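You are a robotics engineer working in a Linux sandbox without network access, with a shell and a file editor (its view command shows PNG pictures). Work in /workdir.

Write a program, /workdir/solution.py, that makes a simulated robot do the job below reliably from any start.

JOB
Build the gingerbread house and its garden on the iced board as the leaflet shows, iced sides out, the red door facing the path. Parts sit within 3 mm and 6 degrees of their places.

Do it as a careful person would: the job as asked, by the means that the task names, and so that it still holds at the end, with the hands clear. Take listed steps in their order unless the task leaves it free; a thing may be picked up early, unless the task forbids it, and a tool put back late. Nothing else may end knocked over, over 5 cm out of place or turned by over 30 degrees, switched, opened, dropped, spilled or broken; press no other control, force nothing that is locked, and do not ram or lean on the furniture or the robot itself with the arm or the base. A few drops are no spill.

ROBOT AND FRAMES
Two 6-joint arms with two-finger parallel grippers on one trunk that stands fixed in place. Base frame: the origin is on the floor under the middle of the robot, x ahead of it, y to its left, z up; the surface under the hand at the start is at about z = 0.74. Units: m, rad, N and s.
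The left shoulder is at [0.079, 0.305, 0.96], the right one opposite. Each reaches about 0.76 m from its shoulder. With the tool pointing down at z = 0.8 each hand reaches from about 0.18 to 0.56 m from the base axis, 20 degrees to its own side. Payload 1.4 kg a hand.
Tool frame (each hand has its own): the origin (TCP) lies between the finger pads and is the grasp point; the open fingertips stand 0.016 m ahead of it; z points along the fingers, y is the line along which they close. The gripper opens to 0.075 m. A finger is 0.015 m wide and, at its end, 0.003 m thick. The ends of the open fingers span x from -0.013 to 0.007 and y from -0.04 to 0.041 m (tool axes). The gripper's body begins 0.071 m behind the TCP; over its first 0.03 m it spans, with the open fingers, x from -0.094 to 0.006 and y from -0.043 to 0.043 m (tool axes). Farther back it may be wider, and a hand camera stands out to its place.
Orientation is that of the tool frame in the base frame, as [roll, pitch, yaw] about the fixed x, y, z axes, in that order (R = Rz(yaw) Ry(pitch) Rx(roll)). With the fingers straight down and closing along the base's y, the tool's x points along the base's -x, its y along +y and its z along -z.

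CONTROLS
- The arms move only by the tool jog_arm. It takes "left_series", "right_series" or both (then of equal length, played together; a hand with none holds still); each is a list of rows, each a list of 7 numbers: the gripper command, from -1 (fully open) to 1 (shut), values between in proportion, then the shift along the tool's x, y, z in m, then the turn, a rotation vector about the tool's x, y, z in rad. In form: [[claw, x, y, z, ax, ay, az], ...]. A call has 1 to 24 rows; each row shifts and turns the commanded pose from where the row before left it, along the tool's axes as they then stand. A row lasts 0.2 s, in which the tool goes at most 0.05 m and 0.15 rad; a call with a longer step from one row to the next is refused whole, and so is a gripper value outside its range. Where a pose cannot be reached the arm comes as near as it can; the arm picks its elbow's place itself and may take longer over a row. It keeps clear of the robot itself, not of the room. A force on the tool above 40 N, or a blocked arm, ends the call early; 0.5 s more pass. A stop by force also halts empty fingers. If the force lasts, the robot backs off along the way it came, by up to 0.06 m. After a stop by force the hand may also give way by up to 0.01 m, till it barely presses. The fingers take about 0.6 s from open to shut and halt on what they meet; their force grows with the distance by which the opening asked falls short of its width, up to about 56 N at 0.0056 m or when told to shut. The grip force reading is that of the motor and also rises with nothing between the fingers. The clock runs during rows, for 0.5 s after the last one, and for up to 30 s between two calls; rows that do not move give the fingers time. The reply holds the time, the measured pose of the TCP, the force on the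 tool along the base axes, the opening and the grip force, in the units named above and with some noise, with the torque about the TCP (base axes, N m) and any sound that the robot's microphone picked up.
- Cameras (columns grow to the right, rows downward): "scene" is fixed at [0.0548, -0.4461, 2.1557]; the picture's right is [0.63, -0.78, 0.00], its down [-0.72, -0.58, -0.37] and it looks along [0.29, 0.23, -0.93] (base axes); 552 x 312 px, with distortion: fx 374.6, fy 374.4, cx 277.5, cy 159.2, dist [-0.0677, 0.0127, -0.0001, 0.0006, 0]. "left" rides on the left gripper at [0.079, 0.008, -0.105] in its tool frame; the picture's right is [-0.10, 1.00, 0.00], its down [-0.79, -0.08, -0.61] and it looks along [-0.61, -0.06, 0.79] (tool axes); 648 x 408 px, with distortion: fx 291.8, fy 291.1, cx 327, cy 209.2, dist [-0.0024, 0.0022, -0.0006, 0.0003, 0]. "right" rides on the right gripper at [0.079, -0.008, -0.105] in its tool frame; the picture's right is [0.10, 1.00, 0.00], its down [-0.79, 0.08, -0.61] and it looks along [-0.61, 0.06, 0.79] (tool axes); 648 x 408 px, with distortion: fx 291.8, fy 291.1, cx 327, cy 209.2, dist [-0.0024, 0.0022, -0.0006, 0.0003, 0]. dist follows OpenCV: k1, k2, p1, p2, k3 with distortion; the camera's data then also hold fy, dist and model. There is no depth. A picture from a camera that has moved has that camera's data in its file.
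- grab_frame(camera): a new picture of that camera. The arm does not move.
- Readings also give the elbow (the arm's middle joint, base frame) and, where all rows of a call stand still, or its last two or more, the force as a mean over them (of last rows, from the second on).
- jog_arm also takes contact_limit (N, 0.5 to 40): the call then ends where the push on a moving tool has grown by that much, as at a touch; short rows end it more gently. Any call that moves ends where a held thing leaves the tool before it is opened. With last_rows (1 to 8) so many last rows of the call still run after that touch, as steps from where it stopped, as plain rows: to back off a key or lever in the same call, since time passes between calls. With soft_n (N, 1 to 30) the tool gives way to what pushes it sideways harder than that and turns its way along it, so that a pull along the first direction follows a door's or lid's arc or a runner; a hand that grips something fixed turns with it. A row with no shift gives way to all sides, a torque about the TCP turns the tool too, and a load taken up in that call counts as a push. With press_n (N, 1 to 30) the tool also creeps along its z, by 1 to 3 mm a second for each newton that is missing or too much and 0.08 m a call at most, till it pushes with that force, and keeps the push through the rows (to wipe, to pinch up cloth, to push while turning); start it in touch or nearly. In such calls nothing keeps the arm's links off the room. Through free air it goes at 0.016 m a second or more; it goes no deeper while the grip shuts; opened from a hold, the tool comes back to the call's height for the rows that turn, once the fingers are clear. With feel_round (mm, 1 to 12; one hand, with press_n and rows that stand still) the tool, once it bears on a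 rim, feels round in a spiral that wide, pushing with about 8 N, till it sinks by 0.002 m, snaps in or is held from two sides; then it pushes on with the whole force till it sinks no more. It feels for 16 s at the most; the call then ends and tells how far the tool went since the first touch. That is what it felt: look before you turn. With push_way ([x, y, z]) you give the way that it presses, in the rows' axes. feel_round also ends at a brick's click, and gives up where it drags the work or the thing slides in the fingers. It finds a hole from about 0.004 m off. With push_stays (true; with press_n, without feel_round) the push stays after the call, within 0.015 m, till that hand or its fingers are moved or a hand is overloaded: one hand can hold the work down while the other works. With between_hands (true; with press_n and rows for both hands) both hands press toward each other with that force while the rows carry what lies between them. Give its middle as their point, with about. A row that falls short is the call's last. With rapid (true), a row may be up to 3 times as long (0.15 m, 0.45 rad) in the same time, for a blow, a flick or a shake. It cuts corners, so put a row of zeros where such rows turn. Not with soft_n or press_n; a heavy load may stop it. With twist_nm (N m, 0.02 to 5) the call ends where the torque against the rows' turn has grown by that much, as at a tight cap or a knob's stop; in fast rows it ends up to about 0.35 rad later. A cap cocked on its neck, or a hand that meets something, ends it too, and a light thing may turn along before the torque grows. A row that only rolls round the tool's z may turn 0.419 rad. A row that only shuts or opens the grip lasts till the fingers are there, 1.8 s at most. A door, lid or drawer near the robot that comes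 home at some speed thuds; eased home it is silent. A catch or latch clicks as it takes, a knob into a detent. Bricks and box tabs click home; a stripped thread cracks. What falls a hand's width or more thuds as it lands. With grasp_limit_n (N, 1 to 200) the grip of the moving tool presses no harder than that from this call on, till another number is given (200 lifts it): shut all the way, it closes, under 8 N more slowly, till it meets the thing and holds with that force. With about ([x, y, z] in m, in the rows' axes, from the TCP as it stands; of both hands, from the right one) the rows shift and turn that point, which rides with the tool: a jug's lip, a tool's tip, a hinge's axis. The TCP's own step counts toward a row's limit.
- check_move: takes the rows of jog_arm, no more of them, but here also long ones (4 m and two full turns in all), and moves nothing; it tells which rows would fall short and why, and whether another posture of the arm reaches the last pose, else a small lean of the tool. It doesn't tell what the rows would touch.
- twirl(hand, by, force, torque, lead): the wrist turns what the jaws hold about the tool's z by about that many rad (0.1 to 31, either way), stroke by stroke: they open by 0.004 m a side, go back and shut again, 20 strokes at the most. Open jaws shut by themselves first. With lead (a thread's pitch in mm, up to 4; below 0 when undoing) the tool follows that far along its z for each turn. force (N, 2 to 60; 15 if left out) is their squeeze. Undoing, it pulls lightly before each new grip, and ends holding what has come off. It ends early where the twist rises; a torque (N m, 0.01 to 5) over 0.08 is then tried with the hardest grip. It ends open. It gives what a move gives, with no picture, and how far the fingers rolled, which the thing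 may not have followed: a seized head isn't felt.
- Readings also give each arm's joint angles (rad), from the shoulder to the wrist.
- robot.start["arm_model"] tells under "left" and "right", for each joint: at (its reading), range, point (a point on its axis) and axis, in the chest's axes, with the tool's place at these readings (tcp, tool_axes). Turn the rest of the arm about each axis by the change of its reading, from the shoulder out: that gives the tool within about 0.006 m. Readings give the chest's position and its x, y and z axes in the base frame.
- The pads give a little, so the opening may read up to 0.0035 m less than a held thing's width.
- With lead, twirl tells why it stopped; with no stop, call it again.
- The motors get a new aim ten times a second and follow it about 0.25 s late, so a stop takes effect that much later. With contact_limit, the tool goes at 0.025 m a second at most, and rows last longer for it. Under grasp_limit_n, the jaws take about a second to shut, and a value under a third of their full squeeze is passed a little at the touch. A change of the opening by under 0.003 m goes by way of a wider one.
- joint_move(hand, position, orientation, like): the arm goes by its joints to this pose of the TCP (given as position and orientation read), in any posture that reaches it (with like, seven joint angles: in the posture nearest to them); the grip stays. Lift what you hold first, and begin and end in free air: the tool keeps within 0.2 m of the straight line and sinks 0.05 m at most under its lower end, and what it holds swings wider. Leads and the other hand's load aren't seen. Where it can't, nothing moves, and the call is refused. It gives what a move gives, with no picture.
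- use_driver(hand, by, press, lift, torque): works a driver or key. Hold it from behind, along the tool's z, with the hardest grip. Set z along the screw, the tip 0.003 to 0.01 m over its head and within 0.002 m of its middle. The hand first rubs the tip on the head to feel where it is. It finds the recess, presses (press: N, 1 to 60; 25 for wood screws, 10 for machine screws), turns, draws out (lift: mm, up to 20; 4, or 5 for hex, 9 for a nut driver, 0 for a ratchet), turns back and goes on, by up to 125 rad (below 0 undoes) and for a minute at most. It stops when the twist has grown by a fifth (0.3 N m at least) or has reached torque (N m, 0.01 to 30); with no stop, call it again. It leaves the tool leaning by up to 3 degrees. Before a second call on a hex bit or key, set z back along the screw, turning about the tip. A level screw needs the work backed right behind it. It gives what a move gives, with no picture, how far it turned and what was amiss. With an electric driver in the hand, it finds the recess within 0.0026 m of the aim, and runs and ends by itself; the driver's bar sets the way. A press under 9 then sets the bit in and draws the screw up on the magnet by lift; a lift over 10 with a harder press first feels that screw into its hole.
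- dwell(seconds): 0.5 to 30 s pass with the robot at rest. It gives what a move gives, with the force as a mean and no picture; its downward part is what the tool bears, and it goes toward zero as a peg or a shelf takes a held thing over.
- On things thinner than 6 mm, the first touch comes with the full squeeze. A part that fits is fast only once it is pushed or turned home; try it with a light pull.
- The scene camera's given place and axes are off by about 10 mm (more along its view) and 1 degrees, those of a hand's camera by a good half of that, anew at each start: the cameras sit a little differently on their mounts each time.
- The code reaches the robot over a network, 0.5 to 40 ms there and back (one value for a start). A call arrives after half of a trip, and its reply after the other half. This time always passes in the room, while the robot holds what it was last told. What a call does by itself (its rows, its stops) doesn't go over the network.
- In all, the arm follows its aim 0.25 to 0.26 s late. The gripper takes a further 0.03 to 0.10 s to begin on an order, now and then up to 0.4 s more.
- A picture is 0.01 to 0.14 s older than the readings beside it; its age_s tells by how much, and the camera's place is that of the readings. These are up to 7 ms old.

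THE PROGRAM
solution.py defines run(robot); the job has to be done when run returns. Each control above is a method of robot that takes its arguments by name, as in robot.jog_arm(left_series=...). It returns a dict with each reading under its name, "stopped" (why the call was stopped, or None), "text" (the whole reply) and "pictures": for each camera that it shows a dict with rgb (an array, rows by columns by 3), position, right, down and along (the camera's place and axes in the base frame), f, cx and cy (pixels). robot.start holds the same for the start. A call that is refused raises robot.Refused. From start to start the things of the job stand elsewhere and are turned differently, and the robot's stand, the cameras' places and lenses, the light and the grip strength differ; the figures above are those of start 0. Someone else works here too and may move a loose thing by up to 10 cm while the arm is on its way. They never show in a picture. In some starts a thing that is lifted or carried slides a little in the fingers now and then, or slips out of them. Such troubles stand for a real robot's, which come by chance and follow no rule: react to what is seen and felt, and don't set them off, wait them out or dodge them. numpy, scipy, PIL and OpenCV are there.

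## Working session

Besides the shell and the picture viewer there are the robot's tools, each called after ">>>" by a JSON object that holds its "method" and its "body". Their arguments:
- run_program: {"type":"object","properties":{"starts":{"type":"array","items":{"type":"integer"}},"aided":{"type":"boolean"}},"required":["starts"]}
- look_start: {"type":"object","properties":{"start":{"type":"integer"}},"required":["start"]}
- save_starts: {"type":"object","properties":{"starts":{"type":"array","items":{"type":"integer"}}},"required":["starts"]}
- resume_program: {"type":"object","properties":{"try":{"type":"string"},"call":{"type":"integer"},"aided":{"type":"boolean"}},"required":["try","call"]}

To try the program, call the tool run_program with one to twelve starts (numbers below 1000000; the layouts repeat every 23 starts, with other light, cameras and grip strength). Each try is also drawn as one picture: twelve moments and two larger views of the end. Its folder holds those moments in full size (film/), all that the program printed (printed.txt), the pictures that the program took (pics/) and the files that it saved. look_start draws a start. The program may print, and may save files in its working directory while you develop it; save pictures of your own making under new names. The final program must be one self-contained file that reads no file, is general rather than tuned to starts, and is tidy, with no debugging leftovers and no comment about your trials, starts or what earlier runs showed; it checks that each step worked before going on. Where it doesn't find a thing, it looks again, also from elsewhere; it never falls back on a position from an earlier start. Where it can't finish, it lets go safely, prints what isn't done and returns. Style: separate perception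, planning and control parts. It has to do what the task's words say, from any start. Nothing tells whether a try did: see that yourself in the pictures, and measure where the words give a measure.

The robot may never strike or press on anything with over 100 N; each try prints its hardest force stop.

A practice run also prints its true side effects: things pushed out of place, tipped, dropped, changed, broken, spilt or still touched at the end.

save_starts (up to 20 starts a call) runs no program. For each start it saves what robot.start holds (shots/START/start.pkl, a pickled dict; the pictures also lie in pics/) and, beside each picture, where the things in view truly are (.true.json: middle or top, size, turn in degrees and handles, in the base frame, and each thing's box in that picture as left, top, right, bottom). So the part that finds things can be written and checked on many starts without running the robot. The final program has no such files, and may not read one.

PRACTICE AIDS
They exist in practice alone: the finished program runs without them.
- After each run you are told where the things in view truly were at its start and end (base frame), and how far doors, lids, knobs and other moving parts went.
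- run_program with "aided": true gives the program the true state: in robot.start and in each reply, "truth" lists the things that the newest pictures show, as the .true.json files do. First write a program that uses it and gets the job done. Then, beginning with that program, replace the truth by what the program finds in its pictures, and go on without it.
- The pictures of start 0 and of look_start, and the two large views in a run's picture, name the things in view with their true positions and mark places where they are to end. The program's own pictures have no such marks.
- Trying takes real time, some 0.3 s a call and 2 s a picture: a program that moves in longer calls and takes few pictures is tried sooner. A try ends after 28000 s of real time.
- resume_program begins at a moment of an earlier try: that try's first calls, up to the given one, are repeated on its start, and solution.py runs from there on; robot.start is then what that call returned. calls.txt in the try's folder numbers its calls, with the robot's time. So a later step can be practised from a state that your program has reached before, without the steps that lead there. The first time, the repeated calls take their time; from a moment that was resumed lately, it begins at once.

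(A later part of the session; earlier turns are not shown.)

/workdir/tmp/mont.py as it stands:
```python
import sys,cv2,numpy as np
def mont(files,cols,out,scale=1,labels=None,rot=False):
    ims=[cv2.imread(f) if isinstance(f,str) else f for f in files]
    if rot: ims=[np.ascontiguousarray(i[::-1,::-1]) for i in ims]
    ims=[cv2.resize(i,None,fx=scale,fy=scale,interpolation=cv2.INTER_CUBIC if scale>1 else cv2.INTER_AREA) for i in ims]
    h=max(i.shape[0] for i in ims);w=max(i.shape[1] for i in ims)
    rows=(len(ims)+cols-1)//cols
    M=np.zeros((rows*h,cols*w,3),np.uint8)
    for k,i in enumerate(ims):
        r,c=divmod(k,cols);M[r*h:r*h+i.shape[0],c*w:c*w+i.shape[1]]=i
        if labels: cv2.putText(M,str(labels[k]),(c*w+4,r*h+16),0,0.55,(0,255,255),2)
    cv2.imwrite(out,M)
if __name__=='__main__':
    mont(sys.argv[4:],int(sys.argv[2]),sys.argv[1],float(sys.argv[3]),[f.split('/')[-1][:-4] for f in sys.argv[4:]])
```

View /workdir/tmp/a.png

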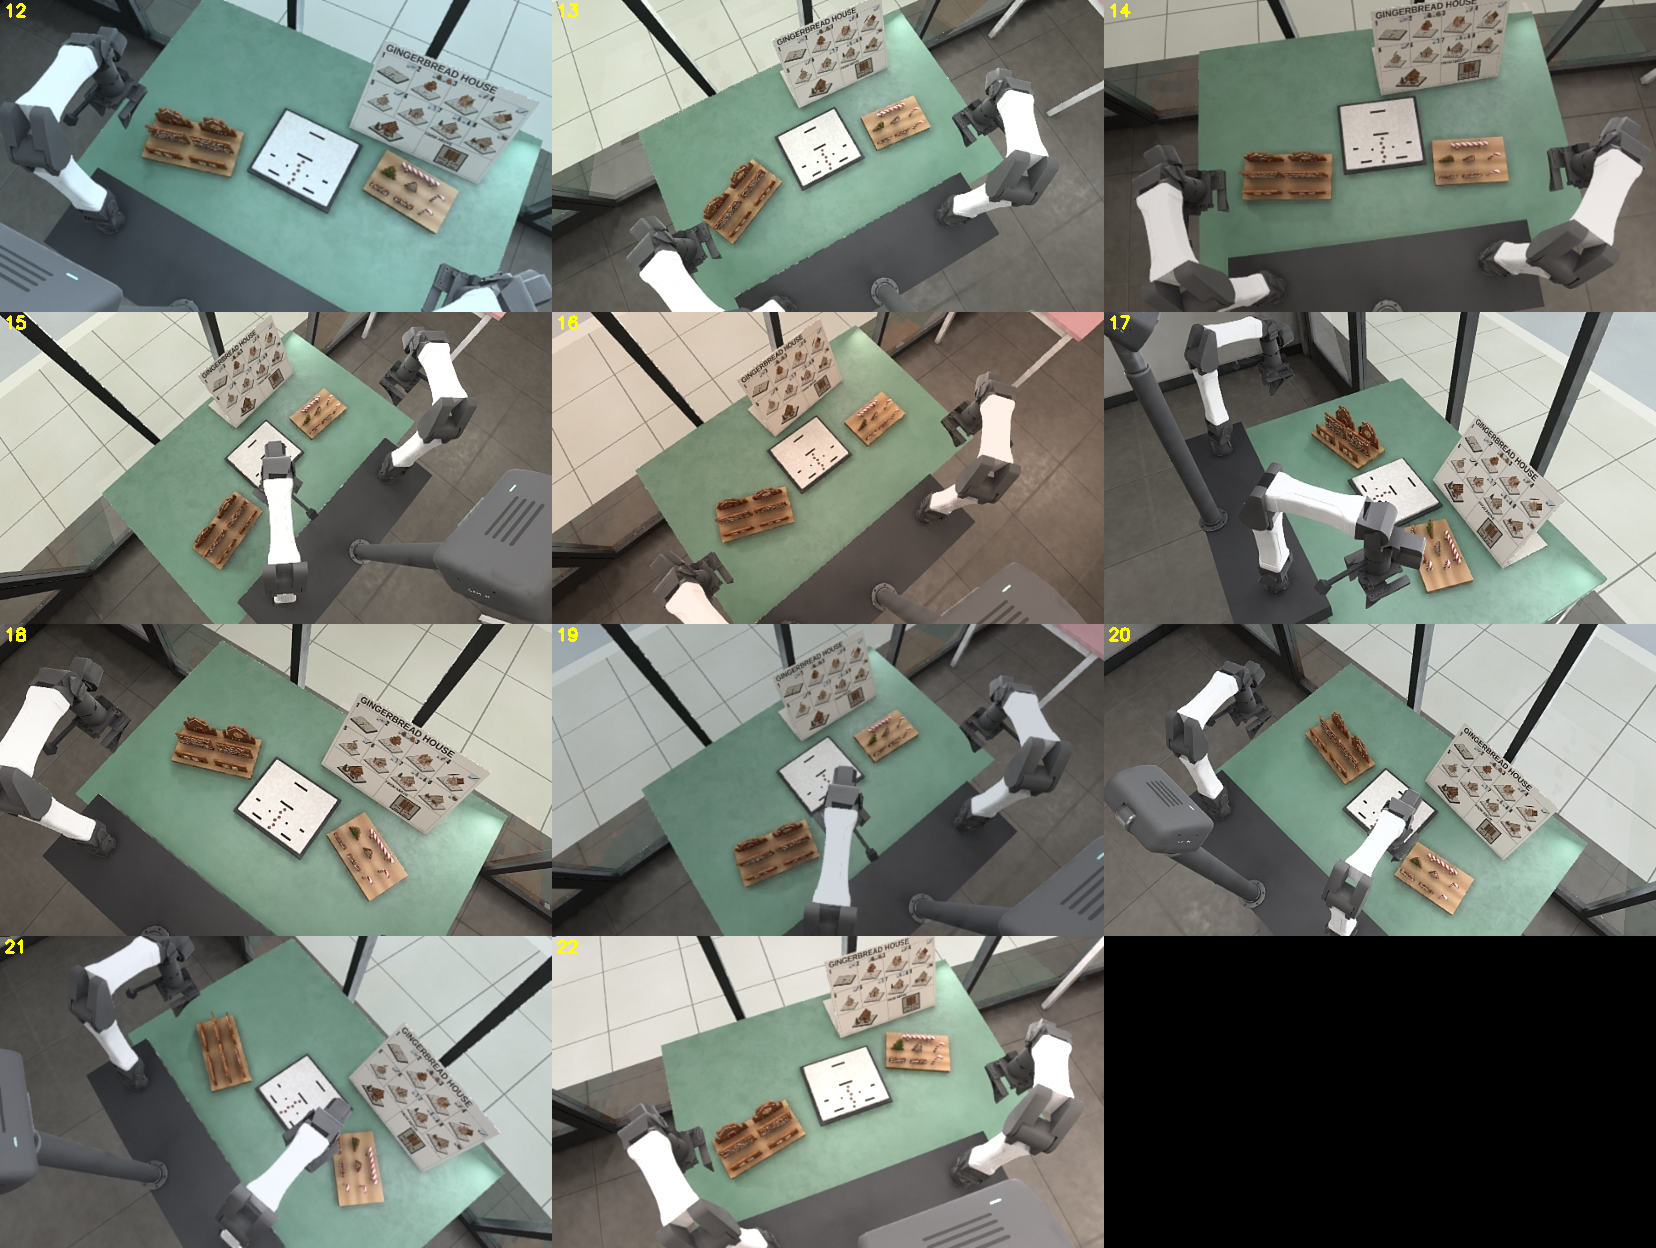

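```bash
cd /workdir; mkdir -p dev; cat > dev/base.py <<'E'
import numpy as np, cv2, pickle, time
from scipy.spatial.transform import Rotation as Rot
def T_of(R,p):
    T=np.eye(4);T[:3,:3]=R;T[:3,3]=p;return T
def inv(T):
    return T_of(T[:3,:3].T,-T[:3,:3].T@T[:3,3])
def rv(v): return Rot.from_rotvec(v).as_matrix()
def Rz(a): return rv([0,0,a])
def Ry(a): return rv([0,a,0])
def Rx(a): return rv([a,0,0])
def logR(R): return Rot.from_matrix(R).as_rotvec()
DOWN=np.diag([-1.,1,-1])
def pose(r,h): return T_of(Rot.from_euler('xyz',r[h+'_orientation']).as_matrix(),r[h+'_position'])
def campose(p): 
    R=np.array([p['right'],p['down'],p['along']]).T
    u,_,vt=np.linalg.svd(R)
    return T_of(u@vt,p['position'])
def Kmat(p): return np.array([[p['f'],0,p['cx']],[0,p['fy'],p['cy']],[0,0,1.]])
def ray_plane(p,uv,z,T=None):
    T=campose(p) if T is None else T
    n=cv2.undistortPoints(np.array(uv,float).reshape(-1,1,2),Kmat(p),np.array(p['dist'],float)).reshape(-1,2)
    d=np.c_[n,np.ones(len(n))]@T[:3,:3].T
    return T[:3,3]+d*((z-T[2,3])/d[:,2:3])
class Kin:
    def __init__(s,start,h):
        m=start['arm_model'][h];i=[0,1,3,4,5,6];c=np.array(start['chest position'])
        s.q0=np.array(m['at'])[i];s.lim=np.array(m['range'])[i]
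        s.pt=np.array(m['point'])[i]+c;s.ax=np.array(m['axis'])[i];s.ax/=np.linalg.norm(s.ax,axis=1)[:,None]
        R=np.array(m['tool_axes']).T;u,_,vt=np.linalg.svd(R)
        s.T0=T_of(u@vt,np.array(m['tcp'])+c)
    def fk(s,q,jac=False):
        T=np.eye(4);A=[];P=[]
        for k in range(6):
            A.append(T[:3,:3]@s.ax[k]);P.append(T[:3,:3]@s.pt[k]+T[:3,3])
            R=rv(s.ax[k]*(q[k]-s.q0[k]));T=T@T_of(R,s.pt[k]-R@s.pt[k])
        T=T@s.T0
        if not jac: return T
        A=np.array(A);P=np.array(P)
        return T,np.r_[np.cross(A,T[:3,3]-P).T,A.T],P
    def ik(s,G,q):
        q=np.array(q,float)
        for it in range(60):
            T,J,_=s.fk(q,True)
            e=np.r_[G[:3,3]-T[:3,3],0.3*logR(G[:3,:3]@T[:3,:3].T)]
            if np.abs(e).max()<1e-5: break
            J=J*np.array([1,1,1,.3,.3,.3])[:,None]
            dq=J.T@np.linalg.solve(J@J.T+1e-4*np.eye(6),e)
            dq*=min(1,0.4/np.abs(dq).max())
            q=np.clip(q+dq,s.lim[:,0],s.lim[:,1])
        return q,np.linalg.norm(e)
def joints(r,h): return np.array(r[h+'_joint angles'])[[0,1,3,4,5,6]]
def rows_between(A,B,g,ds=0.045,da=0.14,nmin=1):
    w=logR(A[:3,:3].T@B[:3,:3]);d=B[:3,3]-A[:3,3]
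    n=max(nmin,int(np.ceil(max(np.linalg.norm(d)/ds,np.linalg.norm(w)/da))))
    rows=[];R=A[:3,:3]
    for k in range(n):
        rows.append([g]+list(map(float,R.T@d/n))+list(map(float,w/n)));R=R@rv(w/n)
    return rows
E
cat > tmp/t.py <<'E'
import sys;sys.path.insert(0,'/workdir/dev')
from base import *
np.set_printoptions(precision=4,suppress=True,linewidth=150)
d=pickle.load(open('/workdir/shots/2/start.pkl','rb'))
p=d['pictures']['scene']
print(ray_plane(p,[[309,80],[449,95]],0.745))
print(ray_plane(p,[[250,98],[342,103],[342,185],[243,180]],0.75))
d=pickle.load(open('/workdir/shots/3/start.pkl','rb'))
p=d['pictures']['scene']
print(ray_plane(p,[[232,91],[351,80]],0.745))
for z in (0.95,1.0,1.05):print(ray_plane(p,[[219,5],[353,-3]],z))
for h in ('left','right'):
    k=Kin(d,h);print(k.fk(joints(d,h))-pose(d,h))
    T,J,P=k.fk(np.array([0,0,np.pi/2,0,np.pi/2,0]),True);print(T,P,J[3:].T)
k=Kin(d,'left');q0=joints(d,'left')
for pitch in (0,20,40):
  print('pitch',pitch)
  for z in (0.8,0.87,0.95,1.0,1.05):
    r=[x for x in np.arange(0.1,0.9,0.01) if k.ik(T_of(Ry(-np.radians(pitch))@DOWN,[x,0.3,z]),q0)[1]<1e-3]
    print(z,(min(r),max(r)) if r else None)
E
python3 tmp/t.py
```

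```text
[[ 0.7079 -0.135   0.745 ]
 [ 0.6928 -0.559   0.745 ]]
[[ 0.636   0.0362  0.75  ]
 [ 0.6401 -0.236   0.75  ]
 [ 0.3958 -0.245   0.75  ]
 [ 0.39    0.0344  0.75  ]]
[[ 0.7258  0.1052  0.745 ]
 [ 0.7222 -0.3222  0.745 ]]
[[ 0.9254  0.1057  0.95  ]
 [ 0.9095 -0.3184  0.95  ]]
[[ 0.8842  0.1     1.    ]
 [ 0.8691 -0.3005  1.    ]]
[[ 0.8429  0.0943  1.05  ]
 [ 0.8287 -0.2826  1.05  ]]
[[ 0.     -0.0005 -0.0013 -0.    ]
 [-0.0005 -0.      0.0017  0.0003]
 [ 0.0013  0.0017  0.     -0.0004]
 [ 0.      0.      0.      0.    ]]
[[ 0.     -0.      1.      0.5653]
 [-0.0001  1.      0.      0.3   ]
 [-1.     -0.0001  0.      1.2399]
 [ 0.      0.      0.      1.    ]] [[0.0601 0.3    0.9189]
 [0.0801 0.2999 0.9598]
 [0.0801 0.3    1.2238]
 [0.325  0.2999 1.2838]
 [0.399  0.3    1.3233]
 [0.4344 0.3    1.2839]] [[ 0.      0.     -1.    ]
 [ 0.      1.      0.    ]
 [ 0.      1.     -0.    ]
 [ 0.      1.      0.    ]
 [-0.0001  0.      1.    ]
 [-1.     -0.     -0.    ]]
[[ 0.      0.0005 -0.0002  0.    ]
 [ 0.0005 -0.      0.0002  0.    ]
 [ 0.0002  0.0002 -0.     -0.0004]
 [ 0.      0.      0.      0.    ]]
[[ 0.      0.0001  1.      0.5654]
 [-0.      1.     -0.0001 -0.3   ]
 [-1.     -0.      0.      1.2399]
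 [ 0.      0.      0.      1.    ]] [[ 0.0601 -0.3     0.9189]
 [ 0.0801 -0.3     0.9598]
 [ 0.0801 -0.3     1.2238]
 [ 0.325  -0.3     1.2838]
 [ 0.399  -0.3     1.3234]
 [ 0.4343 -0.3001  1.2839]] [[ 0.      0.      1.    ]
 [ 0.0001  1.      0.    ]
 [ 0.0001  1.      0.    ]
 [ 0.0001  1.      0.    ]
 [ 0.     -0.     -1.    ]
 [ 1.     -0.0001  0.    ]]
pitch 0
0.8 (np.float64(0.1), np.float64(0.5399999999999998))
0.87 (np.float64(0.1), np.float64(0.5199999999999998))
0.95 (np.float64(0.1), np.float64(0.46999999999999986))
1.0 (np.float64(0.15999999999999998), np.float64(0.4099999999999998))
1.05 None
pitch 20
0.8 (np.float64(0.14999999999999997), np.float64(0.6299999999999997))
0.87 (np.float64(0.1), np.float64(0.6099999999999998))
0.95 (np.float64(0.1), np.float64(0.5799999999999997))
1.0 (np.float64(0.12), np.float64(0.5499999999999998))
1.05 (np.float64(0.16999999999999998), np.float64(0.5099999999999998))
pitch 40
0.8 (np.float64(0.2699999999999999), np.float64(0.7099999999999996))
0.87 (np.float64(0.16999999999999998), np.float64(0.6999999999999996))
0.95 (np.float64(0.1), np.float64(0.6699999999999997))
1.0 (np.float64(0.1), np.float64(0.6499999999999997))
1.05 (np.float64(0.12), np.float64(0.6199999999999998))
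```

```bash
cd /workdir; cat > dev/ex1.py <<'E'
np.set_printoptions(precision=4,suppress=True,linewidth=170)
def run(robot):
    st=robot.start
    print([k for k in st], dir(robot))
    log=[]
    S={'r':st}
    cmd={h:pose(st,h) for h in ('left','right')}
    def go(h,G,g=-1):
        rows=rows_between(cmd[h],G,g)
        while rows:
            r=robot.jog_arm(**{h+'_series':rows[:24]});rows=rows[24:]
        cmd[h]=G;S['r']=r
        P=pose(r,h)
        print(h,'t',r['time'],'err',(P[:3,3]-G[:3,3])*1000,np.degrees(logR(P[:3,:3]@G[:3,:3].T)),r['stopped'],list(r['pictures']), r[h+'_force'])
        return r
    def snap(h):
        r=robot.grab_frame(camera=h);log.append(r);return r
    r=go('right',T_of(Ry(-0.5)@DOWN,[0.45,-0.35,1.0]))
    print(r['text'])
    for y in (-0.45,-0.35,-0.25,-0.18):
        for x,z,p in ((0.66,0.84,40),(0.67,0.92,50),(0.66,1.0,55),(0.63,1.07,55)):
            go('right',T_of(Ry(-np.radians(p))@DOWN,[x,y,z]))
            r=snap('right')
    print(r['text']);print(r.get('truth'))
    pickle.dump(log,open('log.pkl','wb'))
E
cat dev/base.py dev/ex1.py > solution.py
```

```text
(no output)
```

>>> {"method": "run_program", "body": {"starts": [2], "aided": true}}

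```text
start 2: the program ran to its end; ended at 21 s after 33 calls; force stops 0; side effects: none; picture: runs/004_start2/film.png
truly, at the start (base frame, m): gingerbread door gable middle [0.514, 0.335, 0.806], turned -79.0 degrees; gingerbread window gable middle [0.542, 0.195, 0.806], turned -79.0 degrees; gingerbread side wall middle [0.408, 0.313, 0.775], turned -79.0 degrees; gingerbread side wall middle [0.436, 0.174, 0.775], turned -79.0 degrees; gingerbread roof panel middle [0.461, 0.324, 0.79], turned -79.0 degrees; gingerbread roof panel middle [0.489, 0.185, 0.79], turned -79.0 degrees; peppermint stick middle [0.53, -0.442, 0.771], turned -8.0 degrees; tall gingerbread tree middle [0.49, -0.358, 0.791], turned -98.0 degrees; small gingerbread tree middle [0.481, -0.432, 0.781], turned -98.0 degrees; gingerbread fence middle [0.437, -0.349, 0.769], turned -98.0 degrees; gingerbread fence middle [0.427, -0.427, 0.769], turned -98.0 degrees; candy cane middle [0.418, -0.491, 0.784], turned -98.0 degrees; candy cane middle [0.47, -0.508, 0.784], turned -98.0 degrees; wall panel rack middle [0.475, 0.254, 0.749], turned -79.0 degrees; garden piece rack middle [0.478, -0.435, 0.755], turned -98.0 degrees
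truly, at the end (base frame, m): gingerbread door gable middle [0.514, 0.335, 0.806], turned -79.0 degrees; gingerbread window gable middle [0.542, 0.195, 0.806], turned -79.0 degrees; gingerbread side wall middle [0.408, 0.313, 0.775], turned -79.0 degrees; gingerbread side wall middle [0.436, 0.174, 0.775], turned -79.0 degrees; gingerbread roof panel middle [0.461, 0.324, 0.79], turned -79.0 degrees; gingerbread roof panel middle [0.489, 0.185, 0.79], turned -79.0 degrees; peppermint stick middle [0.53, -0.442, 0.771], turned -8.0 degrees; tall gingerbread tree middle [0.49, -0.358, 0.791], turned -98.0 degrees; small gingerbread tree middle [0.481, -0.432, 0.781], turned -98.0 degrees; gingerbread fence middle [0.427, -0.427, 0.769], turned -98.0 degrees; candy cane middle [0.418, -0.491, 0.784], turned -98.0 degrees; candy cane middle [0.47, -0.508, 0.784], turned -98.0 degrees; wall panel rack middle [0.475, 0.254, 0.749], turned -79.0 degrees; gingerbread leaflet middle [0.784, -0.348, 0.873], turned -93.0 degrees; iced house board middle [0.505, -0.1, 0.753], turned -90.0 degrees; garden piece rack middle [0.478, -0.435, 0.755], turned -98.0 degrees
21.3 err [  0.4  -1.9 -12.2] [0.1189 0.6836 0.2019] None [] [-1.1, -0.1, -1.7]
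taken
[{'name': 'gingerbread door gable', 'centre': [0.514, 0.335, 0.806], 'size': [0.116, 0.007, 0.119], 'yaw': -79.0, 'tilt': 0, 'foot_top_z': [0.747, 0.866]}, {'name': 'gingerbread window gable', 'centre': [0.542, 0.195, 0.806], 'size': [0.116, 0.007, 0.119], 'yaw': -79.0, 'tilt': 0, 'foot_top_z': [0.747, 0.866]}, {'name': 'gingerbread side wall', 'centre': [0.408, 0.313, 0.775], 'size': [0.112, 0.007, 0.058], 'yaw': -79.0, 'tilt': 0, 'foot_top_z': [0.746, 0.804]}, {'name': 'gingerbread side wall', 'centre': [0.436, 0.174, 0.775], 'size': [0.112, 0.007, 0.058], 'yaw': -79.0, 'tilt': 0, 'foot_top_z': [0.746, 0.804]}, {'name': 'gingerbread roof panel', 'centre': [0.461, 0.324, 0.79], 'size': [0.124, 0.007, 0.088], 'yaw': -79.0, 'tilt': 0, 'foot_top_z': [0.746, 0.834]}, {'name': 'gingerbread roof panel', 'centre': [0.489, 0.185, 0.79], 'size': [0.124, 0.007, 0.088], 'yaw': -79.0, 'tilt': 0, 'foot_top_z': [0.746, 0.834]}, {'name': 'peppermint stick', 'centre': [0.53, -0.442, 0.771], 'size': [0.011, 0.011, 0.12], 'yaw': -8.0, 'tilt': 90, 'foot_top_z': [0.766, 0.777]}, {'name': 'tall gingerbread tree', 'centre': [0.49, -0.358, 0.791], 'size': [0.052, 0.007, 0.089], 'yaw': -98.0, 'tilt': 0, 'foot_top_z': [0.747, 0.836]}, {'name': 'small gingerbread tree', 'centre': [0.481, -0.432, 0.781], 'size': [0.042, 0.007, 0.069], 'yaw': -98.0, 'tilt': 0, 'foot_top_z': [0.747, 0.816]}, {'name': 'gingerbread fence', 'centre': [0.437, -0.349, 0.769], 'size': [0.06, 0.007, 0.044], 'yaw': -98.0, 'tilt': 0, 'foot_top_z': [0.747, 0.791]}, {'name': 'gingerbread fence', 'centre': [0.427, -0.427, 0.769], 'size': [0.06, 0.007, 0.044], 'yaw': -98.0, 'tilt': 0, 'foot_top_z': [0.747, 0.791]}, {'name': 'candy cane', 'centre': [0.418, -0.491, 0.784], 'size': [0.03, 0.008, 0.077], 'yaw': -98.0, 'tilt':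 2, 'foot_top_z': [0.745, 0.824]}, {'name': 'candy cane', 'centre': [0.47, -0.508, 0.784], 'size': [0.03, 0.008, 0.077], 'yaw': -98.0, 'tilt': 2, 'foot_top_z': [0.745, 0.824]}, {'name': 'wall panel rack', 'centre': [0.475, 0.254, 0.749], 'size': [0.29, 0.15, 0.018], 'yaw': -79.0, 'tilt': 0, 'foot_top_z': [0.74, 0.758]}, {'name': 'gingerbread leaflet', 'centre': [0.784, -0.348, 0.873], 'size': [0.42, 0.193, 0.265], 'yaw': -93.0, 'tilt': 0, 'foot_top_z': [0.74, 1.005]}, {'name': 'iced house board', 'centre': [0.505, -0.1, 0.753], 'size': [0.274, 0.244, 0.026], 'yaw': -90.0, 'tilt': 0, 'foot_top_z': [0.74, 0.766]}]
```

```bash
cd /workdir; ls runs/004_start2 runs/004_start2/*/; cut -c1-250 runs/004_start2/printed.txt; cut -c1-200 runs/004_start2/calls.txt | head -5
```

```text
runs/004_start2:
calls.txt
film
film.png
log.pkl
pics
printed.txt
solution.py

runs/004_start2/film/:
00_0s.png
01_0s.png
02_5s.png
03_5s.png
04_5s.png
05_11s.png
06_11s.png
07_17s.png
08_17s.png
09_17s.png
10_21s.png
11_21s.png

runs/004_start2/pics/:
000_left.json
000_left.png
000_right.json
000_right.png
000_scene.json
000_scene.png
003_right.json
003_right.png
005_right.json
005_right.png
008_right.json
008_right.png
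010_right.json
010_right.png
012_right.json
012_right.png
014_right.json
014_right.png
017_right.json
017_right.png
019_right.json
019_right.png
021_right.json
021_right.png
023_right.json
023_right.png
025_right.json
025_right.png
028_right.json
028_right.png
030_right.json
030_right.png
032_right.json
032_right.png
034_right.json
034_right.png
036_right.json
036_right.png
['stopped', 'text', 'time', 'left_position', 'left_orientation', 'left_force', 'left_wrist_torque', 'left_grip_width', 'left_finger_force', 'left_joint angles', 'left_elbow', 'right_position', 'right_orientation', 'right_force', 'right_wrist_torque',
right t 1.9 err [-6.5 -0.7  0.8] [0.1794 0.6308 0.4181] None [] [-3.3, 0.2, -0.8]
time: 1.9
left_position: [0.3002, 0.3976, 0.9602]
left_orientation: [3.128, -0.014, -3.138]
left_force: [-0.4, 0.1, 0.8]
left_wrist_torque: [0.0, 0.01, -0.01]
left_grip_width: 0.0753
left_finger_force: 0.1
left_joint angles: [-0.321, 0.119, 0.0, 1.78, 1.25, 1.588, -0.318]
left_elbow: [0.1078, 0.3164, 1.2197]
right_position: [0.4435, -0.3507, 1.0008]
right_orientation: [3.138, 0.489, -3.136]
right_force: [-3.3, 0.2, -0.8]
right_wrist_torque: [0.02, 0.01, 0.06]
right_grip_width: 0.0748
right_finger_force: 0.0
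right_joint angles: [-0.148, 0.159, 0.0, 1.6, 0.899, 1.496, -0.136]
right_elbow: [0.1189, -0.309, 1.222]
right joints allow a turn about the tool's z of: [2.269, -1.92]
chest position: [0.0001, -0.0002, 0.96]
chest axes: [[1.0, 0.0, 0.0], [0.0, 1.0, 0.0], [0.0, 0.0, 1.0]]
right t 3.9 err [-3.7  3.2  2.8] [ 0.0711  0.4085 -0.2047] None [] [-5.6, 1.3, 0.2]
right t 5.0 err [-0.3 -0.4 -9.4] [-0.2863  1.0685  0.0471] None [] [-0.1, -0.6, 0.3]
right t 6.0 err [  3.    1.8 -11.2] [-0.5204  0.6808 -0.1219] None [] [0.3, 0.4, -1.4]
right t 6.9 err [  2.6   0.9 -11.4] [ 0.1213  0.5685 -0.3243] None [] [0.9, -1.3, -0.2]
right t 8.7 err [-4.2 -1.6  1.4] [0.1574 0.4089 0.3376] None [] [-4.3, 0.6, -0.6]
right t 9.7 err [-1.1 -1.5 -9.2] [-0.2884  1.4122  0.0479] None [] [0.7, 0.3, -0.4]
right t 10.9 err [ 2.8 -2.1 -7.4] [-0.5205  0.7962 -0.2932] None [] [4.6, -0.8, 0.6]
right t 11.8 err [ 4.   0.4 -7.4] [-0.4854  0.5669 -0.1902] None [] [0.2, -0.1, -0.8]
right t 13.6 err [-0.7 -2.2  4.7] [-0.0179  0.0075  0.0763] None [] [-3.5, -0.2, -0.2]
right t 14.6 err [ -0.1  -0.6 -12.2] [0.3268 1.6987 0.052 ] None [] [-1.4, 0.2, -0.6]
right t 15.6 err [  1.6  -0.8 -10.4] [ 0.355   0.6815 -0.1691] None [] [-1.8, -0.7, -2.2]
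right t 16.6 err [ 3.1 -0.3 -8.6] [ 0.1861  0.5113 -0.0015] None [] [2.6, 0.1, -0.7]
right t 18.3 err [ 1.3 -4.4  5.2] [-0.0177 -0.2217  0.0762] None [] [-5.4, -1.5, -0.3]
right t 19.3 err [  0.  -4. -12.] [ 0.3286  1.4114 -0.2337] None [] [1.3, -0.6, 0.2]
right t 20.3 err [ 1.2 -3.  -9.7] [ 0.6527  0.5056 -0.1486] None [] [3.4, -0.4, -0.3]
right t 21.3 err [  0.4  -1.9 -12.2] [0.1189 0.6836 0.2019] None [] [-1.1, -0.1, -1.7]
taken
[{'name': 'gingerbread door gable', 'centre': [0.514, 0.335, 0.806], 'size': [0.116, 0.007, 0.119], 'yaw': -79.0, 'tilt': 0, 'foot_top_z': [0.747, 0.866]}, {'name': 'gingerbread window gable', 'centre': [0.542, 0.195, 0.806], 'size': [0.116, 0.007, 0
1 1.9 s jog_arm
2 3.9 s jog_arm
3 3.9 s grab_frame
4 5.0 s jog_arm
5 5.0 s grab_frame
```

View /workdir/runs/004_start2/film.png

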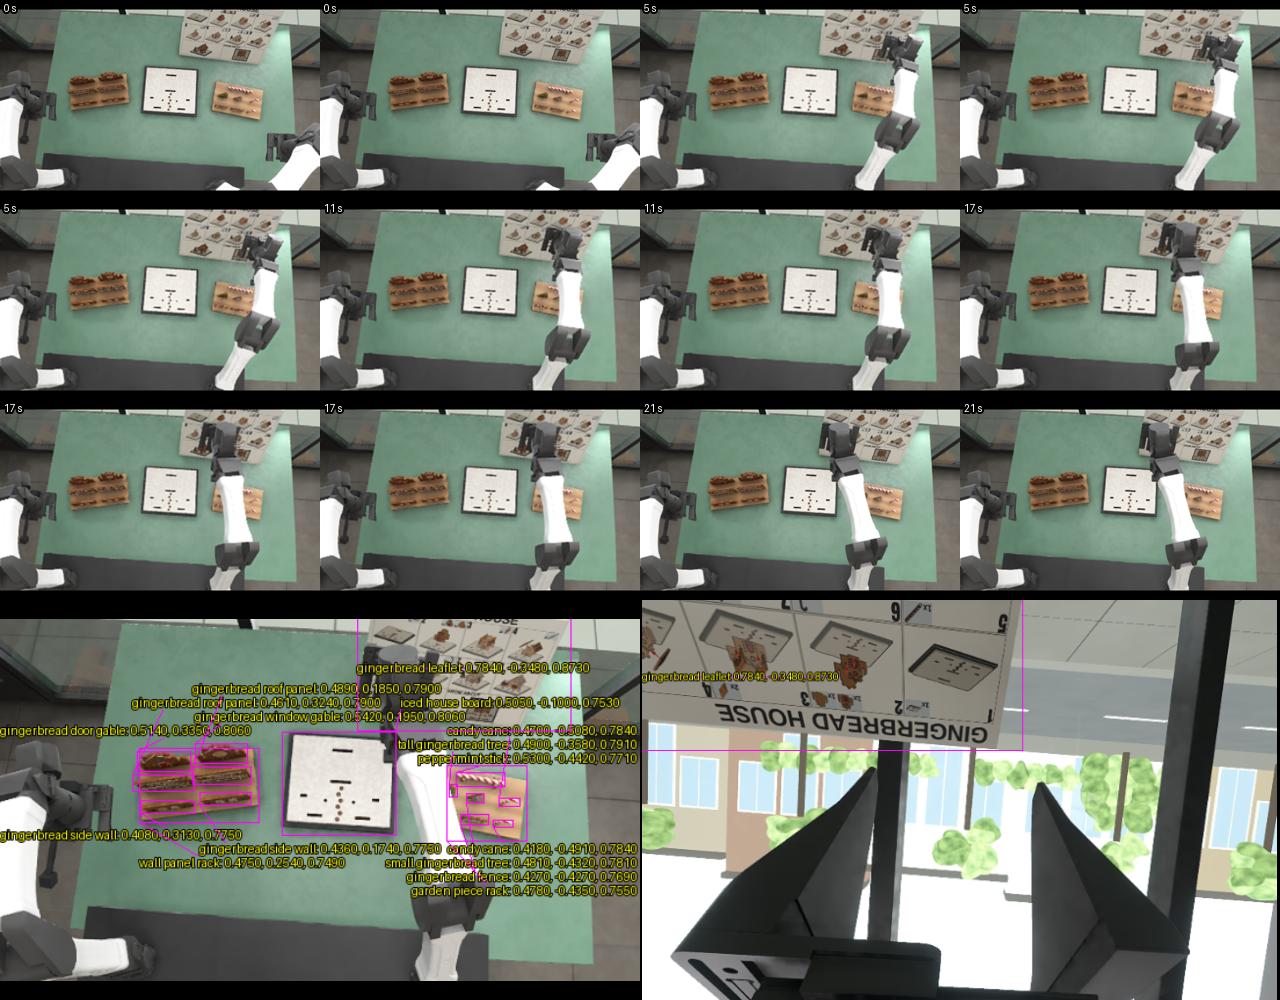

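```bash
cd /workdir; python3 -c "
import sys,glob; sys.path.insert(0,'tmp')
from mont import *
f=sorted(glob.glob('runs/004_start2/pics/*_right.png'))[1:]
mont(f,4,'tmp/a.png',0.7,[x[-13:-10] for x in f],True)
"
```

```text
(no output)
```

View /workdir/tmp/a.png

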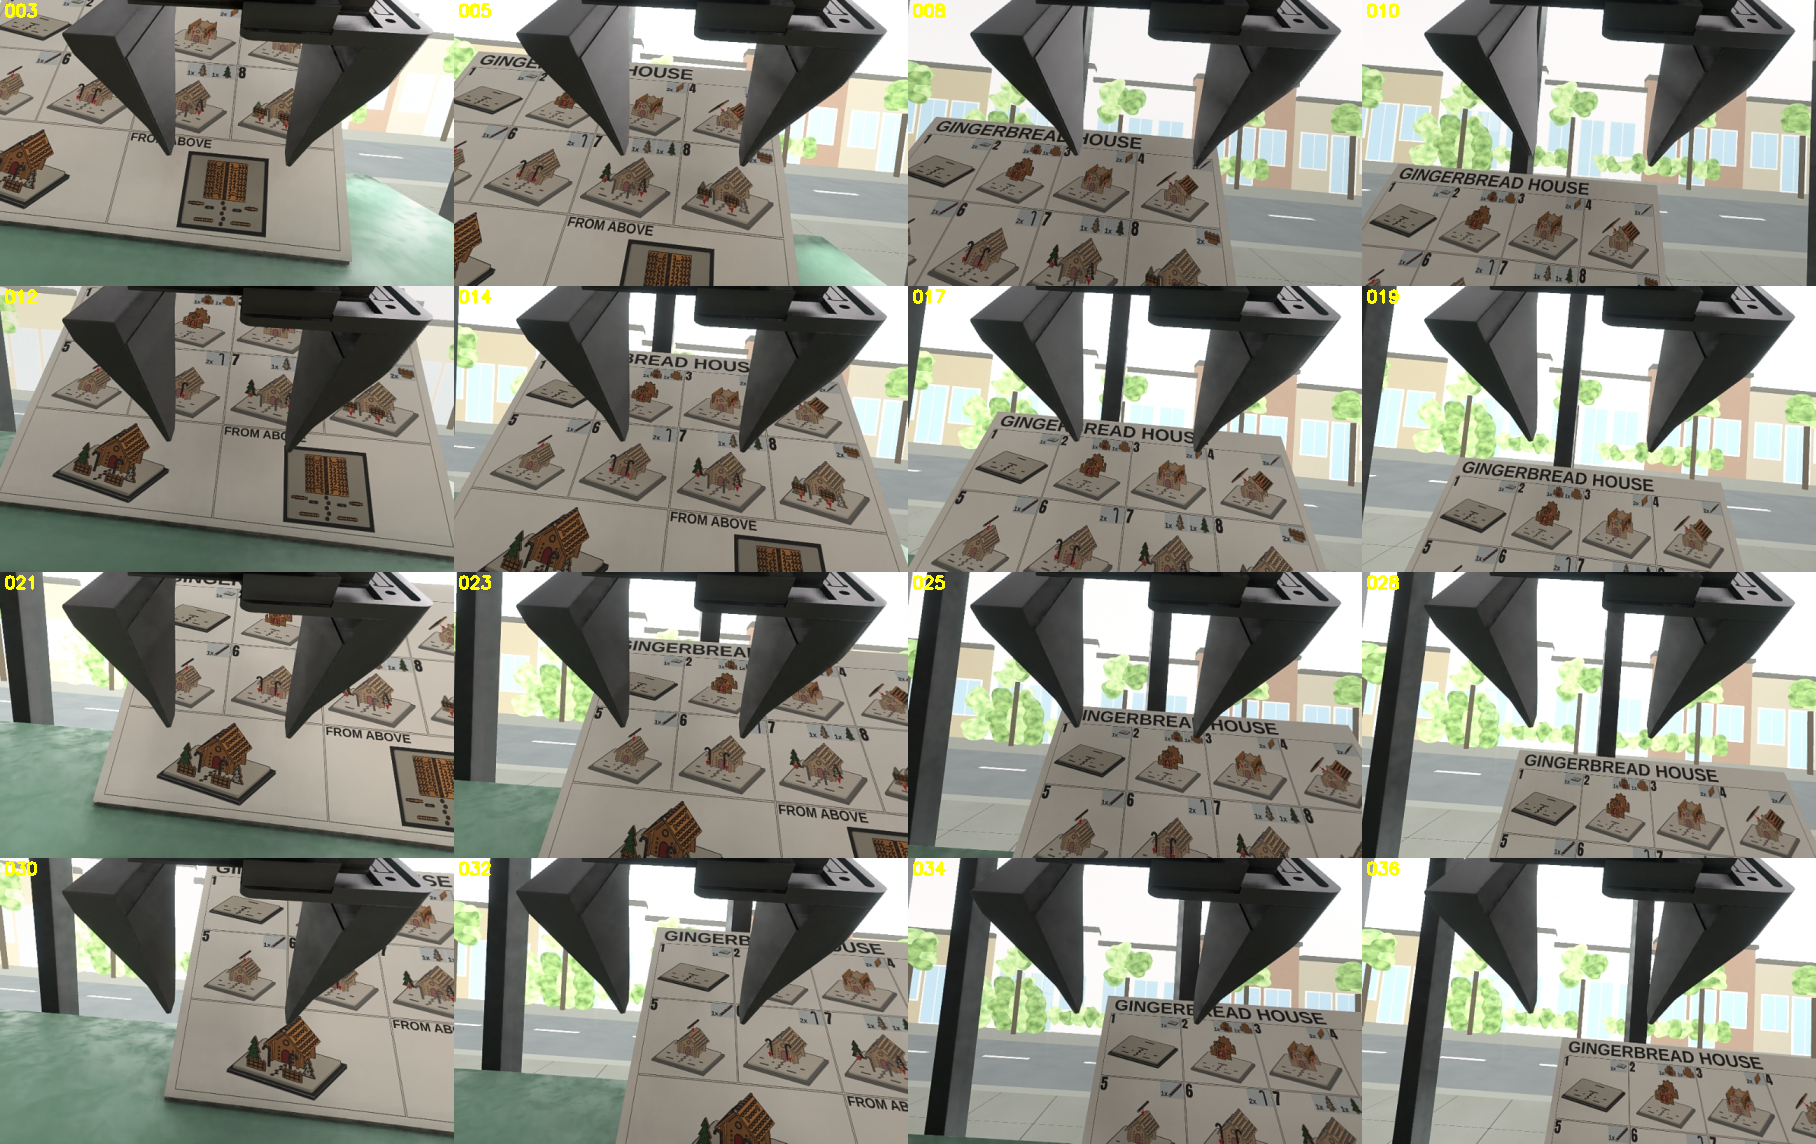

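```bash
cd /workdir; python3 -c "
import sys,glob; sys.path.insert(0,'tmp')
from mont import *
def c(n,x0,y0,x1,y1,s=4):
    i=cv2.imread(f'runs/004_start2/pics/{n}_right.png')[::-1,::-1][y0:y1,x0:x1]
    i=np.clip(i.astype(float)*1.5,0,255).astype(np.uint8)
    return cv2.resize(i,None,fx=s,fy=s,interpolation=cv2.INTER_LANCZOS4)
a=[c('008',0,190,450,330),c('005',20,170,470,340),c('014',40,180,490,345)]
cv2.imwrite('tmp/a.png',np.vstack(a))
a=[c('021',70,195,270,345,5),c('003',230,200,430,350,5)]
cv2.imwrite('tmp/b.png',np.hstack(a))
"
```

```text
(no output)
```

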